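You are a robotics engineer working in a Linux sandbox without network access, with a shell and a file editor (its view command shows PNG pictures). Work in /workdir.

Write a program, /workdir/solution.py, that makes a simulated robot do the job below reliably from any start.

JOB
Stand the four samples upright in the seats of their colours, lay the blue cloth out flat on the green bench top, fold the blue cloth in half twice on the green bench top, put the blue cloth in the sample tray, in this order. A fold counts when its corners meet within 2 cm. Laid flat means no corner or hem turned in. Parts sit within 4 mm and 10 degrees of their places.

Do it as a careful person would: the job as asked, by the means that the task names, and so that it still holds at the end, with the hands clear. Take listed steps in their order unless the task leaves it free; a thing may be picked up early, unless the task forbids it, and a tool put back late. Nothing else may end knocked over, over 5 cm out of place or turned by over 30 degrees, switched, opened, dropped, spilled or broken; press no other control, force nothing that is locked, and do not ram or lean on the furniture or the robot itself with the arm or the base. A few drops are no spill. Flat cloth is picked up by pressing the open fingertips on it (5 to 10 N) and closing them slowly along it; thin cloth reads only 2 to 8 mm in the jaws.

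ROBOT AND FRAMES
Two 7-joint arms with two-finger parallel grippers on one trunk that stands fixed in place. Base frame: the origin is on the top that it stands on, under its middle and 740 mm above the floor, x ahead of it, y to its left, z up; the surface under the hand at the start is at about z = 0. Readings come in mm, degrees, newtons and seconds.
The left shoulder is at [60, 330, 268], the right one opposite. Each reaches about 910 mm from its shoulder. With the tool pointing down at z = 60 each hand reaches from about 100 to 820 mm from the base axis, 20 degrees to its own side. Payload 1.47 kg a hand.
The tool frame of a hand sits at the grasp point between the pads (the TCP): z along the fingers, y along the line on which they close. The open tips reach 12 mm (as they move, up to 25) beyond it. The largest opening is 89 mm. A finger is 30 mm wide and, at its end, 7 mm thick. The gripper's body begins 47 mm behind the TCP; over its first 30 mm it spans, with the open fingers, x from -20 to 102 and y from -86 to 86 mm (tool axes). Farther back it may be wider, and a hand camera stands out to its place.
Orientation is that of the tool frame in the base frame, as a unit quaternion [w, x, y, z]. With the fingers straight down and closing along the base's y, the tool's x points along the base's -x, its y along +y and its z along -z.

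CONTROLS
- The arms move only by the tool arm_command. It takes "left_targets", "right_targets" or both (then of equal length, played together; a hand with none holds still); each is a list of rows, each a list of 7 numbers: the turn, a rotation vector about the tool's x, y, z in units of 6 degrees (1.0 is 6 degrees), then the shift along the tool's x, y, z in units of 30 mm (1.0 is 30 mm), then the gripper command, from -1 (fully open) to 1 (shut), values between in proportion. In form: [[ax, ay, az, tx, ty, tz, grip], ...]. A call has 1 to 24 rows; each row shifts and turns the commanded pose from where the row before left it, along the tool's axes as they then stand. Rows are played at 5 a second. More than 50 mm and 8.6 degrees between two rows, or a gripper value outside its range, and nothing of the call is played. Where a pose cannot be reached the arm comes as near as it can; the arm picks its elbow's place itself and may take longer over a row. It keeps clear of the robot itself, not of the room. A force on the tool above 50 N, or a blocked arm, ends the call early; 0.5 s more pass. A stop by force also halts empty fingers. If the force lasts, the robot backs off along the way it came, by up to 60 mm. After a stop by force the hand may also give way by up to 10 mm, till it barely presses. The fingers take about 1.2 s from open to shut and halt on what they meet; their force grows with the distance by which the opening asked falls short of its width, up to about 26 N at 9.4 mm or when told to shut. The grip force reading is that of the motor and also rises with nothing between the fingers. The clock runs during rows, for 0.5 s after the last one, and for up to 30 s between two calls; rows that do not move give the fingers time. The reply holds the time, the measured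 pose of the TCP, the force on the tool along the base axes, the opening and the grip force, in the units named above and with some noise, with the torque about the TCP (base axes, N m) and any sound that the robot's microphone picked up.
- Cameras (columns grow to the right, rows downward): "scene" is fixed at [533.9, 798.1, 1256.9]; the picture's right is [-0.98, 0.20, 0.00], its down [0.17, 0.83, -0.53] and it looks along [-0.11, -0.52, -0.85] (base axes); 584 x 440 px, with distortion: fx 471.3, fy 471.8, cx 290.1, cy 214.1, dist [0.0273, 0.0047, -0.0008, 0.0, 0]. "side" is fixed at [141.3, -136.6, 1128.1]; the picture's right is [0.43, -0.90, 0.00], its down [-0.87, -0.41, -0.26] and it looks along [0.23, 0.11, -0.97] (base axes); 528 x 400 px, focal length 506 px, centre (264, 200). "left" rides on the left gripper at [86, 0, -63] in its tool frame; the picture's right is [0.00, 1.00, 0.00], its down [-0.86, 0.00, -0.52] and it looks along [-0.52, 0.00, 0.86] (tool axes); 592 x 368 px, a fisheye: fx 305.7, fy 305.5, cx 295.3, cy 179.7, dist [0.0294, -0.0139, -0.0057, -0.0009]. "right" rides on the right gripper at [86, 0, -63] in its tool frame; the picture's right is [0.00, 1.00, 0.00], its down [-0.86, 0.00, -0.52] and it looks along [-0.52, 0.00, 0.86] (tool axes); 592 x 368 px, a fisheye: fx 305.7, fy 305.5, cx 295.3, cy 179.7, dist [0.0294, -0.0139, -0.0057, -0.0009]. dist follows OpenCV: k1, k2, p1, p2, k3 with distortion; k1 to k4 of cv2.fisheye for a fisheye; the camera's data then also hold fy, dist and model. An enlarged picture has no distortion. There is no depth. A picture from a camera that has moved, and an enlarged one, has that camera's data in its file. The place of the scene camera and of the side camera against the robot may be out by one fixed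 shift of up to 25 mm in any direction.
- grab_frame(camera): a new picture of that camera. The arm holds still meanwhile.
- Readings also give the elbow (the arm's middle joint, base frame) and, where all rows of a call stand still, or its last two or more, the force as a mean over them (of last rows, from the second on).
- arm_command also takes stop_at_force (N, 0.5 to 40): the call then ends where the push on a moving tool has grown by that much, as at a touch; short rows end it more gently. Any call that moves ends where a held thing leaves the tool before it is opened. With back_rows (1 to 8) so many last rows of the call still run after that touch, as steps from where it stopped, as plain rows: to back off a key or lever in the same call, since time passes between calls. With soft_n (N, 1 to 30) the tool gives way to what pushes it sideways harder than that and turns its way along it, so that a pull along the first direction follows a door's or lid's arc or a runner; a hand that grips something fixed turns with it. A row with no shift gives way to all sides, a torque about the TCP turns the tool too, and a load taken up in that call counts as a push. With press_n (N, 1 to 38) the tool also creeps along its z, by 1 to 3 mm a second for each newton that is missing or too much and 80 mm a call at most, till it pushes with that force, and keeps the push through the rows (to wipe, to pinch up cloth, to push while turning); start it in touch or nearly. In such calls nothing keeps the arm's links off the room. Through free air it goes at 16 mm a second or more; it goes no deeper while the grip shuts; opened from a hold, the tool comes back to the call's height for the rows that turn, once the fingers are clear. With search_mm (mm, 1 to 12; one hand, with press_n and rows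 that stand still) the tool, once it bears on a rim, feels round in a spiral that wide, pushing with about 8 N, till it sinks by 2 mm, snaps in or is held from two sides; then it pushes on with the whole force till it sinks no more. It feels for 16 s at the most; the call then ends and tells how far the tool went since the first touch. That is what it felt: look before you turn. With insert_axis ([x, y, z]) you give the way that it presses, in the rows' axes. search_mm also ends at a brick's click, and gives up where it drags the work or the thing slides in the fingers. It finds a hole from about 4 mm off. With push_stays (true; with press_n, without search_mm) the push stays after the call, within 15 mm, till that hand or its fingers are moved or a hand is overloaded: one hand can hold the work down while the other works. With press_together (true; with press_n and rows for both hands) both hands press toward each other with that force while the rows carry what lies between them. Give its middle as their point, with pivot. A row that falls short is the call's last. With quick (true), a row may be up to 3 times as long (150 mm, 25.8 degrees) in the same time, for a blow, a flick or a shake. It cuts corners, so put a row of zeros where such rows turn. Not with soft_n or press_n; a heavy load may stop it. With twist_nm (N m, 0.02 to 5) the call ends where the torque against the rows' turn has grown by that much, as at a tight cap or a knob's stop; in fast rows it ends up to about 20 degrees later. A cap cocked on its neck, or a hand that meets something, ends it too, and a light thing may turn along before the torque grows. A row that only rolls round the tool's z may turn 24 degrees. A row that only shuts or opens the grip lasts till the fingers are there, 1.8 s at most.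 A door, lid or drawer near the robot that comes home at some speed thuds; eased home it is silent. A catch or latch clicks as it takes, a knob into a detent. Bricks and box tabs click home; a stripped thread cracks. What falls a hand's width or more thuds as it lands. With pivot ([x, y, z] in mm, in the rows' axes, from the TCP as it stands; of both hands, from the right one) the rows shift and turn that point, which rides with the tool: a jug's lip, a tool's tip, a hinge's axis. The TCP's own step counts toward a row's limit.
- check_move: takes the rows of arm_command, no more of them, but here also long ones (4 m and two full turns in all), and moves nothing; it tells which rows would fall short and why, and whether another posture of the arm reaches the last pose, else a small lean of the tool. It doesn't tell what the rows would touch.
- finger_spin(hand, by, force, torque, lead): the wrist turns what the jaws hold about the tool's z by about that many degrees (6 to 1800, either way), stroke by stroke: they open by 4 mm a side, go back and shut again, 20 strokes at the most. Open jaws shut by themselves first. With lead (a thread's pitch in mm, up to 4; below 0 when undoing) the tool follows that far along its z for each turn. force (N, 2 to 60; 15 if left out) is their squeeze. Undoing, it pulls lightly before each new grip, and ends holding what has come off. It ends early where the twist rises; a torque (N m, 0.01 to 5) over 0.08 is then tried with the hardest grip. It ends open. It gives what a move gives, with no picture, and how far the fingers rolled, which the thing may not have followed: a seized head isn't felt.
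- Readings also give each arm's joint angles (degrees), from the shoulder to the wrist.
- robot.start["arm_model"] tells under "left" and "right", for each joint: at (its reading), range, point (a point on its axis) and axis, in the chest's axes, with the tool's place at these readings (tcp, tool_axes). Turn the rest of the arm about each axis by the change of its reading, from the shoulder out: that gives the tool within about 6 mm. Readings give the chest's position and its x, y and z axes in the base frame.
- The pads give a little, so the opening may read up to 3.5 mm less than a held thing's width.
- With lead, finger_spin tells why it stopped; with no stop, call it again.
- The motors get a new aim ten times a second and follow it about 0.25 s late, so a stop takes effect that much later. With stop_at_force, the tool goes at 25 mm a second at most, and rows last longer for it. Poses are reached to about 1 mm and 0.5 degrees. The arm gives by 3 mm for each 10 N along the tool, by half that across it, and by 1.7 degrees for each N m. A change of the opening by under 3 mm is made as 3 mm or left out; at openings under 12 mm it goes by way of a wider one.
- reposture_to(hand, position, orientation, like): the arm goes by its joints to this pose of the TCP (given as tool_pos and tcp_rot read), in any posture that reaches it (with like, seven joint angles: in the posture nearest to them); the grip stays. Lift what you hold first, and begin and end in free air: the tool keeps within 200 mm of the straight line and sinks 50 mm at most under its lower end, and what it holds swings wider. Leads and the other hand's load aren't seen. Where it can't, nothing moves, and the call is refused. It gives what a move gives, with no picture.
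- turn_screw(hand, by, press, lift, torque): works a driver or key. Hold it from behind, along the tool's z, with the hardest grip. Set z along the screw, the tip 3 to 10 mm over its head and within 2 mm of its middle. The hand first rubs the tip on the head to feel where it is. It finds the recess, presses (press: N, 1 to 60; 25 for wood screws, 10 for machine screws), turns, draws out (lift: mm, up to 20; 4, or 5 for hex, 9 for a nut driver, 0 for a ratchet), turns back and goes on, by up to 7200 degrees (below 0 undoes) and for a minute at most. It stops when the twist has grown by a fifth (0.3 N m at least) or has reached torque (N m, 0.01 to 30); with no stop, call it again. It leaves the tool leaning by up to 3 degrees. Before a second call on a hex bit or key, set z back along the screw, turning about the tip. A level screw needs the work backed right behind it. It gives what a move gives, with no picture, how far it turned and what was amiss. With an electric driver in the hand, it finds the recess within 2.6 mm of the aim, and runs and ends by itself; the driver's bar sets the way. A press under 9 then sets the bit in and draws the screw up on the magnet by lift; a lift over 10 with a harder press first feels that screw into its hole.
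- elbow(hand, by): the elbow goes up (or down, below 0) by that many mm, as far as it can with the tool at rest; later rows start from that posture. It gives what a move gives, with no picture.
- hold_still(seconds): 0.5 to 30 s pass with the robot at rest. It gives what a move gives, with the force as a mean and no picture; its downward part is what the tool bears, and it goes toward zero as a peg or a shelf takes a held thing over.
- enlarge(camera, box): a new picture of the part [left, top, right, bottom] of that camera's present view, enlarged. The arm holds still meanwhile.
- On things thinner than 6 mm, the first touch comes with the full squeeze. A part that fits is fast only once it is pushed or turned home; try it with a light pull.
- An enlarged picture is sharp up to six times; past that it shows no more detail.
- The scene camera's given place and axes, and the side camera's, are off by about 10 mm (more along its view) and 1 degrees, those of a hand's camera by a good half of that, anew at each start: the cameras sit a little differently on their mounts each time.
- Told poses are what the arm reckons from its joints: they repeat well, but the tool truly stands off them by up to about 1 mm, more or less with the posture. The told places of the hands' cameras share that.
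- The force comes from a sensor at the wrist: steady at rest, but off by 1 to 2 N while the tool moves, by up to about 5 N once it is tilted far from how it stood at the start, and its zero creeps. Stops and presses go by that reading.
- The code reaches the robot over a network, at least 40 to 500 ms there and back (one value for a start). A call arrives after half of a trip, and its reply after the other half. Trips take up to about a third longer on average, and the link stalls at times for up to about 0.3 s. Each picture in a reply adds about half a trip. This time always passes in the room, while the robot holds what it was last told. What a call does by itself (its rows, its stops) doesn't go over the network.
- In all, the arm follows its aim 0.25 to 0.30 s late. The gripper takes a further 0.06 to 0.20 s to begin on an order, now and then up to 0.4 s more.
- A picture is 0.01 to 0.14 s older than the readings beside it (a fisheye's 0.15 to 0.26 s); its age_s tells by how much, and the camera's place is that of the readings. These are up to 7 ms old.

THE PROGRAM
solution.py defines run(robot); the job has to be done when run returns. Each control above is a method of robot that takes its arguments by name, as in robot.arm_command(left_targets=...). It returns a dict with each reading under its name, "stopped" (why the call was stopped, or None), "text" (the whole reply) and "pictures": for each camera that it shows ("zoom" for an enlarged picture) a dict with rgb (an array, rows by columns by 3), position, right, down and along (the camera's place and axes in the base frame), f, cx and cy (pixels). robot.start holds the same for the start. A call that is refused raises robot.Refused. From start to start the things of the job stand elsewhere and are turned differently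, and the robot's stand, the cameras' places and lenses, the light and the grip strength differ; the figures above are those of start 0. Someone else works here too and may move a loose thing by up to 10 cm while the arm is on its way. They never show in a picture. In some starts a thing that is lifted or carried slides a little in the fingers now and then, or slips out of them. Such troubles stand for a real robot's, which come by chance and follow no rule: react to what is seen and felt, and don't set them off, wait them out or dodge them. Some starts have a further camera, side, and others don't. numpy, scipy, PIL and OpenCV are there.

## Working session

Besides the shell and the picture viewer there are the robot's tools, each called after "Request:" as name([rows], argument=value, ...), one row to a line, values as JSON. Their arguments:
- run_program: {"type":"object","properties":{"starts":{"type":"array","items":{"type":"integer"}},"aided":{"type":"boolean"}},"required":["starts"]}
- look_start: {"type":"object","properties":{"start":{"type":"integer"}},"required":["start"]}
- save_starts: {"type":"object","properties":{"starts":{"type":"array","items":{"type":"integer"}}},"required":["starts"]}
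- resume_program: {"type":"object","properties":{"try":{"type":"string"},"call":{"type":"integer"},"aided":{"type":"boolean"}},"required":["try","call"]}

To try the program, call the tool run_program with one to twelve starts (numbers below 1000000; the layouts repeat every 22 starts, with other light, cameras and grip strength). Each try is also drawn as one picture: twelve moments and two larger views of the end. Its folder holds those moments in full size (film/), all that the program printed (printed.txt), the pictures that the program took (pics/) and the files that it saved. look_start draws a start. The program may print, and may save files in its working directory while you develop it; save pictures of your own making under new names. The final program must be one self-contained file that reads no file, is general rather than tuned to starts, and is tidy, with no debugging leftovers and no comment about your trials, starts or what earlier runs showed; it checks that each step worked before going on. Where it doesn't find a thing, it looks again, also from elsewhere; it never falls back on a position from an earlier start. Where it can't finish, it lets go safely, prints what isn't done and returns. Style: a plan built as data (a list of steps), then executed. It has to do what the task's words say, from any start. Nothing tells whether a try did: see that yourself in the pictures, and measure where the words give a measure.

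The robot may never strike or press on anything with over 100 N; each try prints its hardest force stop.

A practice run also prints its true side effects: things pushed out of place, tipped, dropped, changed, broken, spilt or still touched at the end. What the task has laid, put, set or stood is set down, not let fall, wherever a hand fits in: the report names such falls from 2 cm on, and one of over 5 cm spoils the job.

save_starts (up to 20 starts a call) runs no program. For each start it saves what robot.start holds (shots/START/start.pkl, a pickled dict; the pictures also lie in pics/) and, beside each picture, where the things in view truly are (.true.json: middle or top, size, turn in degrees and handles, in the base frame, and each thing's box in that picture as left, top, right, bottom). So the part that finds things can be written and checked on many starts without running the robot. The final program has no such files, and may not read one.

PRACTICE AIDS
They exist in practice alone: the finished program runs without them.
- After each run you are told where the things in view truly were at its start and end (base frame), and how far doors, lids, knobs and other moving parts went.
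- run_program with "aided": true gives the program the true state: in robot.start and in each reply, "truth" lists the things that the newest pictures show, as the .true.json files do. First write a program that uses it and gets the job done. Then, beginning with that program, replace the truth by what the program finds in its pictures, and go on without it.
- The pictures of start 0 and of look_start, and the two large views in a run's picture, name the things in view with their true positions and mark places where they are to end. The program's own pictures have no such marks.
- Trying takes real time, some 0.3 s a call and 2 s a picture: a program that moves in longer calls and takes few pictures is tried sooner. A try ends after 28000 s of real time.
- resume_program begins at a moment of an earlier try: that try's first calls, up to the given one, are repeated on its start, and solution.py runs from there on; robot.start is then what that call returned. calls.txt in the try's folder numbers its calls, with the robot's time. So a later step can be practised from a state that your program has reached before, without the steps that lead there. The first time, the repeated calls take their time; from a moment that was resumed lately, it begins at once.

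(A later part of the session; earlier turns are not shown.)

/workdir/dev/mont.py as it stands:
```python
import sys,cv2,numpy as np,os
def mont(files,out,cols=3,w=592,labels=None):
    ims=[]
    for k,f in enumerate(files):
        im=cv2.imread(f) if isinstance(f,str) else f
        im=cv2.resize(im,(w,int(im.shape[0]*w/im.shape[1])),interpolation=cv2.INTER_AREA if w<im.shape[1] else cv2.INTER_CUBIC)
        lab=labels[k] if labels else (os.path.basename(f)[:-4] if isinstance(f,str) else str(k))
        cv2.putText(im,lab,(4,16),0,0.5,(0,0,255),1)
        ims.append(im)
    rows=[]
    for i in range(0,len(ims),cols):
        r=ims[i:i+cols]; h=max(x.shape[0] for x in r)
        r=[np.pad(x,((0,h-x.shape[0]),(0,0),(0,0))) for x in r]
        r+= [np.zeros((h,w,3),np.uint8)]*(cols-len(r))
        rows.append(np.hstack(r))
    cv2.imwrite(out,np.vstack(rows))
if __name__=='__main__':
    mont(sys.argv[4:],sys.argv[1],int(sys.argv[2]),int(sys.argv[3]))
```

Request:
run_program(starts=[1,3,4,6,7,9,11,16,20,30], aided=true)

```text
start 1: the program crashed; ended at 12 s after 4 calls; force stops 0; side effects: none; picture: runs/031_start1/film.png
truly, at the start (base frame, mm): green handle middle [107.0, 534.0, 30.0], turned -170.0 degrees; red runner middle [96.0, 629.0, 20.0], turned -171.0 degrees; brass ferrule middle [184.0, 648.0, 27.0], turned -170.0 degrees; black end cap middle [195.0, 554.0, 16.0], turned -170.0 degrees; blue cloth middle [177.0, -124.0, 20.0], its own corners [[197.0, -102.0, 3.0], [241.0, -237.0, 3.0], [203.0, -192.0, 41.0], [73.0, 0.0, 1.0]], 28% lying open; green bench top top [345.0, 195.0, 0.0], turned -90.0 degrees; sample tray top [151.0, 572.0, 4.0], turned -170.0 degrees; sample tray middle [146.0, 602.0, 14.0], turned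 -170.0 degrees
truly, at the end (base frame, mm): green handle middle [107.0, 534.0, 30.0], turned -170.0 degrees; red runner middle [96.0, 629.0, 20.0], turned -171.0 degrees; brass ferrule middle [184.0, 648.0, 27.0], turned -170.0 degrees; black end cap middle [195.0, 554.0, 16.0], turned -170.0 degrees; blue cloth middle [177.0, -124.0, 20.0], its own corners [[197.0, -102.0, 3.0], [241.0, -237.0, 3.0], [203.0, -192.0, 41.0], [73.0, 0.0, 1.0]], 28% lying open; green bench top top [345.0, 195.0, 0.0], turned -90.0 degrees; sample tray top [151.0, 572.0, 4.0], turned -170.0 degrees
Traceback (most recent call last):
  File "solution.py", line 328, in run
    t=b.truth('sample tray','centre'); c=np.array(t['centre'][:2]); a=az(h,c); ya=t['yaw']
                                                  ~^^^^^^^^^^
TypeError: 'NoneType' object is not subscriptable

start 3: the program crashed; ended at 11 s after 4 calls; force stops 0; side effects: none; picture: runs/031_start3/film.png
truly, at the start (base frame, mm): green handle middle [58.0, 554.0, 30.0], turned -161.0 degrees; red runner middle [31.0, 646.0, 20.0], turned -161.0 degrees; brass ferrule middle [114.0, 680.0, 27.0], turned -161.0 degrees; black end cap middle [141.0, 589.0, 16.0], turned -161.0 degrees; blue cloth middle [171.0, -41.0, 23.0], its own corners [[192.0, -47.0, 9.0], [187.0, -146.0, 29.0], [211.0, -95.0, 53.0], [71.0, 73.0, 2.0]], 23% lying open; green bench top top [295.0, 245.0, 0.0], turned -90.0 degrees; sample tray top [95.0, 599.0, 4.0], turned -161.0 degrees; sample tray middle [85.0, 627.0, 14.0], turned -161.0 degrees
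truly, at the end (base frame, mm): green handle middle [58.0, 554.0, 30.0], turned -161.0 degrees; red runner middle [31.0, 646.0, 20.0], turned -161.0 degrees; brass ferrule middle [114.0, 680.0, 27.0], turned -161.0 degrees; black end cap middle [141.0, 589.0, 16.0], turned -161.0 degrees; blue cloth middle [171.0, -41.0, 23.0], its own corners [[192.0, -47.0, 9.0], [187.0, -146.0, 29.0], [211.0, -95.0, 53.0], [71.0, 73.0, 2.0]], 23% lying open; green bench top top [295.0, 245.0, 0.0], turned -90.0 degrees; sample tray top [95.0, 599.0, 4.0], turned -161.0 degrees
Traceback (most recent call last):
  File "solution.py", line 328, in run
    t=b.truth('sample tray','centre'); c=np.array(t['centre'][:2]); a=az(h,c); ya=t['yaw']
                                                  ~^^^^^^^^^^
TypeError: 'NoneType' object is not subscriptable

start 4: the program crashed; ended at 13 s after 4 calls; force stops 0; side effects: none; picture: runs/031_start4/film.png
truly, at the start (base frame, mm): green handle middle [290.0, 652.0, 30.0], turned -87.0 degrees; red runner middle [195.0, 651.0, 20.0], turned -87.0 degrees; brass ferrule middle [184.0, 741.0, 27.0], turned -87.0 degrees; black end cap middle [280.0, 741.0, 16.0], turned -87.0 degrees; blue cloth middle [133.0, -165.0, 22.0], its own corners [[142.0, -166.0, 1.0], [189.0, -252.0, 28.0], [119.0, -257.0, 1.0], [19.0, -88.0, 1.0]], 26% lying open; green bench top top [295.0, 245.0, 0.0], turned -90.0 degrees; sample tray top [257.0, 700.0, 4.0], turned -87.0 degrees; sample tray middle [227.0, 698.0, 14.0], turned -87.0 degrees
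truly, at the end (base frame, mm): green handle middle [290.0, 652.0, 30.0], turned -87.0 degrees; red runner middle [195.0, 651.0, 20.0], turned -87.0 degrees; brass ferrule middle [184.0, 741.0, 27.0], turned -87.0 degrees; black end cap middle [280.0, 741.0, 16.0], turned -87.0 degrees; blue cloth middle [133.0, -165.0, 22.0], its own corners [[142.0, -166.0, 1.0], [189.0, -252.0, 28.0], [119.0, -257.0, 1.0], [19.0, -88.0, 1.0]], 26% lying open; green bench top top [295.0, 245.0, 0.0], turned -90.0 degrees; sample tray top [257.0, 700.0, 4.0], turned -87.0 degrees
Traceback (most recent call last):
  File "solution.py", line 328, in run
    t=b.truth('sample tray','centre'); c=np.array(t['centre'][:2]); a=az(h,c); ya=t['yaw']
                                                  ~^^^^^^^^^^
TypeError: 'NoneType' object is not subscriptable

start 6: the program crashed; ended at 11 s after 4 calls; force stops 0; side effects: none; picture: runs/031_start6/film.png
truly, at the start (base frame, mm): green handle middle [226.0, 604.0, 30.0], turned -52.0 degrees; red runner middle [148.0, 550.0, 20.0], turned -53.0 degrees; brass ferrule middle [89.0, 618.0, 27.0], turned -52.0 degrees; black end cap middle [167.0, 672.0, 16.0], turned -52.0 degrees; blue cloth middle [216.0, -97.0, 24.0], its own corners [[213.0, -100.0, 3.0], [248.0, -190.0, 25.0], [156.0, -162.0, 3.0], [126.0, 23.0, 2.0]], 23% lying open; green bench top top [345.0, 245.0, 0.0], turned -90.0 degrees; sample tray top [172.0, 625.0, 4.0], turned -52.0 degrees; sample tray middle [148.0, 607.0, 14.0], turned -52.0 degrees
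truly, at the end (base frame, mm): green handle middle [226.0, 604.0, 30.0], turned -52.0 degrees; red runner middle [148.0, 550.0, 20.0], turned -53.0 degrees; brass ferrule middle [89.0, 618.0, 27.0], turned -52.0 degrees; black end cap middle [167.0, 672.0, 16.0], turned -52.0 degrees; blue cloth middle [216.0, -97.0, 24.0], its own corners [[213.0, -100.0, 3.0], [248.0, -190.0, 25.0], [156.0, -162.0, 3.0], [126.0, 23.0, 2.0]], 23% lying open; green bench top top [345.0, 245.0, 0.0], turned -90.0 degrees; sample tray top [172.0, 625.0, 4.0], turned -52.0 degrees
Traceback (most recent call last):
  File "solution.py", line 328, in run
    t=b.truth('sample tray','centre'); c=np.array(t['centre'][:2]); a=az(h,c); ya=t['yaw']
                                                  ~^^^^^^^^^^
TypeError: 'NoneType' object is not subscriptable

start 7: the program crashed; ended at 12 s after 4 calls; force stops 0; side effects: none; picture: runs/031_start7/film.png
truly, at the start (base frame, mm): green handle middle [239.0, 626.0, 30.0], turned -5.0 degrees; red runner middle [226.0, 532.0, 20.0], turned -5.0 degrees; brass ferrule middle [136.0, 535.0, 27.0], turned -5.0 degrees; black end cap middle [149.0, 629.0, 16.0], turned -5.0 degrees; blue cloth middle [164.0, -154.0, 19.0], its own corners [[159.0, -167.0, 1.0], [194.0, -268.0, 13.0], [179.0, -233.0, 1.0], [24.0, -58.0, 1.0]], 29% lying open; green bench top top [345.0, 195.0, 0.0], turned -90.0 degrees; sample tray top [187.0, 601.0, 4.0], turned -5.0 degrees; sample tray middle [184.0, 571.0, 14.0], turned -5.0 degrees
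truly, at the end (base frame, mm): green handle middle [239.0, 626.0, 30.0], turned -5.0 degrees; red runner middle [226.0, 532.0, 20.0], turned -5.0 degrees; brass ferrule middle [136.0, 535.0, 27.0], turned -5.0 degrees; black end cap middle [149.0, 629.0, 16.0], turned -5.0 degrees; blue cloth middle [164.0, -154.0, 19.0], its own corners [[159.0, -167.0, 1.0], [194.0, -268.0, 13.0], [179.0, -233.0, 1.0], [24.0, -58.0, 1.0]], 29% lying open; green bench top top [345.0, 195.0, 0.0], turned -90.0 degrees; sample tray top [187.0, 601.0, 4.0], turned -5.0 degrees
Traceback (most recent call last):
  File "solution.py", line 328, in run
    t=b.truth('sample tray','centre'); c=np.array(t['centre'][:2]); a=az(h,c); ya=t['yaw']
                                                  ~^^^^^^^^^^
TypeError: 'NoneType' object is not subscriptable

start 9: the program crashed; ended at 11 s after 4 calls; force stops 0; side effects: none; picture: runs/031_start9/film.png
truly, at the start (base frame, mm): green handle middle [267.0, 494.0, 30.0], turned -99.0 degrees; red runner middle [174.0, 514.0, 20.0], turned -99.0 degrees; brass ferrule middle [183.0, 604.0, 27.0], turned -99.0 degrees; black end cap middle [276.0, 584.0, 16.0], turned -99.0 degrees; blue cloth middle [137.0, -79.0, 24.0], its own corners [[156.0, -78.0, 1.0], [148.0, -187.0, 31.0], [162.0, -126.0, 59.0], [86.0, 54.0, 2.0]], 21% lying open; green bench top top [295.0, 245.0, 0.0], turned -90.0 degrees; sample tray top [245.0, 548.0, 4.0], turned -99.0 degrees; sample tray middle [215.0, 553.0, 14.0], turned -99.0 degrees
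truly, at the end (base frame, mm): green handle middle [267.0, 494.0, 30.0], turned -99.0 degrees; red runner middle [174.0, 514.0, 20.0], turned -99.0 degrees; brass ferrule middle [183.0, 604.0, 27.0], turned -99.0 degrees; black end cap middle [276.0, 584.0, 16.0], turned -99.0 degrees; blue cloth middle [137.0, -79.0, 24.0], its own corners [[156.0, -78.0, 1.0], [148.0, -187.0, 31.0], [162.0, -126.0, 59.0], [86.0, 54.0, 2.0]], 21% lying open; green bench top top [295.0, 245.0, 0.0], turned -90.0 degrees; sample tray top [245.0, 548.0, 4.0], turned -99.0 degrees
Traceback (most recent call last):
  File "solution.py", line 328, in run
    t=b.truth('sample tray','centre'); c=np.array(t['centre'][:2]); a=az(h,c); ya=t['yaw']
                                                  ~^^^^^^^^^^
TypeError: 'NoneType' object is not subscriptable

start 11: the program crashed; ended at 11 s after 4 calls; force stops 0; side effects: none; picture: runs/031_start11/film.png
truly, at the start (base frame, mm): green handle middle [219.0, 400.0, 30.0], turned -175.0 degrees; red runner middle [215.0, 495.0, 20.0], turned -175.0 degrees; brass ferrule middle [304.0, 508.0, 27.0], turned -175.0 degrees; black end cap middle [308.0, 413.0, 16.0], turned -175.0 degrees; blue cloth middle [58.0, -173.0, 23.0], its own corners [[52.0, -179.0, 1.0], [114.0, -257.0, 28.0], [100.0, -235.0, 47.0], [-75.0, -101.0, 1.0]], 24% lying open; green bench top top [295.0, 145.0, 0.0], turned -90.0 degrees; sample tray top [266.0, 434.0, 4.0], turned -175.0 degrees; sample tray middle [263.0, 464.0, 14.0], turned -175.0 degrees
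truly, at the end (base frame, mm): green handle middle [219.0, 400.0, 30.0], turned -175.0 degrees; red runner middle [215.0, 495.0, 20.0], turned -175.0 degrees; brass ferrule middle [304.0, 508.0, 27.0], turned -175.0 degrees; black end cap middle [308.0, 413.0, 16.0], turned -175.0 degrees; blue cloth middle [58.0, -173.0, 23.0], its own corners [[52.0, -179.0, 1.0], [114.0, -257.0, 28.0], [100.0, -235.0, 47.0], [-75.0, -101.0, 1.0]], 24% lying open; green bench top top [295.0, 145.0, 0.0], turned -90.0 degrees; sample tray top [266.0, 434.0, 4.0], turned -175.0 degrees
Traceback (most recent call last):
  File "solution.py", line 328, in run
    t=b.truth('sample tray','centre'); c=np.array(t['centre'][:2]); a=az(h,c); ya=t['yaw']
                                                  ~^^^^^^^^^^
TypeError: 'NoneType' object is not subscriptable

start 16: the program crashed; ended at 12 s after 4 calls; force stops 0; side effects: none; picture: runs/031_start16/film.png
truly, at the start (base frame, mm): green handle middle [92.0, 682.0, 30.0], turned 107.0 degrees; red runner middle [184.0, 705.0, 20.0], turned 107.0 degrees; brass ferrule middle [215.0, 621.0, 27.0], turned 107.0 degrees; black end cap middle [123.0, 597.0, 16.0], turned 107.0 degrees; blue cloth middle [183.0, -162.0, 22.0], its own corners [[167.0, -187.0, 1.0], [266.0, -264.0, 14.0], [246.0, -202.0, 54.0], [48.0, -87.0, 2.0]], 22% lying open; green bench top top [345.0, 195.0, 0.0], turned -90.0 degrees; sample tray top [135.0, 643.0, 4.0], turned 107.0 degrees; sample tray middle [164.0, 652.0, 14.0], turned 107.0 degrees
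truly, at the end (base frame, mm): green handle middle [92.0, 682.0, 30.0], turned 107.0 degrees; red runner middle [184.0, 705.0, 20.0], turned 107.0 degrees; brass ferrule middle [215.0, 621.0, 27.0], turned 107.0 degrees; black end cap middle [123.0, 597.0, 16.0], turned 107.0 degrees; blue cloth middle [183.0, -162.0, 22.0], its own corners [[167.0, -187.0, 1.0], [266.0, -264.0, 14.0], [246.0, -202.0, 54.0], [48.0, -87.0, 2.0]], 22% lying open; green bench top top [345.0, 195.0, 0.0], turned -90.0 degrees; sample tray top [135.0, 643.0, 4.0], turned 107.0 degrees
Traceback (most recent call last):
  File "solution.py", line 328, in run
    t=b.truth('sample tray','centre'); c=np.array(t['centre'][:2]); a=az(h,c); ya=t['yaw']
                                                  ~^^^^^^^^^^
TypeError: 'NoneType' object is not subscriptable

start 20: the program crashed; ended at 15 s after 5 calls; force stops 0; side effects: none; picture: runs/031_start20/film.png
truly, at the start (base frame, mm): green handle middle [385.0, 370.0, 30.0], turned -76.0 degrees; red runner middle [292.0, 351.0, 20.0], turned -76.0 degrees; brass ferrule middle [265.0, 437.0, 27.0], turned -76.0 degrees; black end cap middle [358.0, 456.0, 16.0], turned -76.0 degrees; blue cloth middle [174.0, -207.0, 25.0], its own corners [[166.0, -215.0, 1.0], [244.0, -291.0, 18.0], [228.0, -221.0, 85.0], [31.0, -154.0, 1.0]], 22% lying open; green bench top top [345.0, 95.0, 0.0], turned -90.0 degrees; sample tray top [344.0, 411.0, 4.0], turned -76.0 degrees; sample tray middle [315.0, 404.0, 14.0], turned -76.0 degrees
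truly, at the end (base frame, mm): green handle middle [385.0, 370.0, 30.0], turned -76.0 degrees; red runner middle [292.0, 351.0, 20.0], turned -76.0 degrees; brass ferrule middle [265.0, 437.0, 27.0], turned -76.0 degrees; black end cap middle [358.0, 456.0, 16.0], turned -76.0 degrees; blue cloth middle [174.0, -207.0, 25.0], its own corners [[166.0, -215.0, 1.0], [244.0, -291.0, 18.0], [228.0, -221.0, 85.0], [31.0, -154.0, 1.0]], 22% lying open; green bench top top [345.0, 95.0, 0.0], turned -90.0 degrees; sample tray top [344.0, 411.0, 4.0], turned -76.0 degrees
Traceback (most recent call last):
  File "solution.py", line 328, in run
    t=b.truth('sample tray','centre'); c=np.array(t['centre'][:2]); a=az(h,c); ya=t['yaw']
                                                  ~^^^^^^^^^^
TypeError: 'NoneType' object is not subscriptable

start 30: the program crashed; ended at 12 s after 4 calls; force stops 0; side effects: none; picture: runs/031_start30/film.png
truly, at the start (base frame, mm): green handle middle [222.0, 587.0, 30.0], turned 97.0 degrees; red runner middle [317.0, 594.0, 20.0], turned 97.0 degrees; brass ferrule middle [333.0, 505.0, 27.0], turned 97.0 degrees; black end cap middle [238.0, 498.0, 16.0], turned 97.0 degrees; blue cloth middle [176.0, -153.0, 23.0], its own corners [[178.0, -164.0, 1.0], [222.0, -289.0, 3.0], [211.0, -192.0, 66.0], [114.0, -47.0, 1.0]], 23% lying open; green bench top top [345.0, 95.0, 0.0], turned -90.0 degrees; sample tray top [258.0, 541.0, 4.0], turned 97.0 degrees; sample tray middle [288.0, 545.0, 14.0], turned 97.0 degrees
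truly, at the end (base frame, mm): green handle middle [222.0, 587.0, 30.0], turned 97.0 degrees; red runner middle [317.0, 594.0, 20.0], turned 97.0 degrees; brass ferrule middle [333.0, 505.0, 27.0], turned 97.0 degrees; black end cap middle [238.0, 498.0, 16.0], turned 97.0 degrees; blue cloth middle [176.0, -153.0, 23.0], its own corners [[178.0, -164.0, 1.0], [222.0, -289.0, 3.0], [211.0, -192.0, 66.0], [114.0, -47.0, 1.0]], 23% lying open; green bench top top [345.0, 95.0, 0.0], turned -90.0 degrees; sample tray top [258.0, 541.0, 4.0], turned 97.0 degrees
Traceback (most recent call last):
  File "solution.py", line 328, in run
    t=b.truth('sample tray','centre'); c=np.array(t['centre'][:2]); a=az(h,c); ya=t['yaw']
                                                  ~^^^^^^^^^^
TypeError: 'NoneType' object is not subscriptable
```

```bash
cd /workdir; grep -h -E "err|stopped|short" runs/031_start{1,4,7,20}/log.txt | cut -c1-120; grep -E "stopped|short" runs/031*/log.txt;  python dev/mont.py v/m.png 4 400 runs/031_start{1,4,7,9}/p*_survey.png runs/031_start{1,4,7,9}/p*_cloth.png runs/031_start{1,4,7,9}/p*_top.png runs/031_start{3,6,11,16}/p*_l.png
```

```text
   err [-0.5  0.2 -0.5] [-50.9, -22.5, 3.2, 78.6, 2.1, 105.7, -1.9]
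   err [-0.  -0.5  0.3] [-51.4, -22.3, 3.5, 78.2, 2.3, 106.0, -2.1]
   err [-0.   0.2 -0. ] [-51.1, -22.1, 3.2, 78.1, 2.4, 106.0, -2.0]
   err [ 0.7 -0.5 -0.1] [-5.1, -25.3, -20.2, 78.1, -15.4, 107.7, 13.0][ WARN:0@0.060] global loadsave.cpp:275 findDecoder imread_('runs/031_start1/p*_cloth.png'): can't open/read file: check file path/integrity
Traceback (most recent call last):
  File "/workdir/dev/mont.py", line 18, in <module>
    mont(sys.argv[4:],sys.argv[1],int(sys.argv[2]),int(sys.argv[3]))
    ~~~~^^^^^^^^^^^^^^^^^^^^^^^^^^^^^^^^^^^^^^^^^^^^^^^^^^^^^^^^^^^^
  File "/workdir/dev/mont.py", line 6, in mont
    im=cv2.resize(im,(w,int(im.shape[0]*w/im.shape[1])),interpolation=cv2.INTER_AREA if w<im.shape[1] else cv2.INTER_CUBIC)
                            ^^^^^^^^
AttributeError: 'NoneType' object has no attribute 'shape'
```

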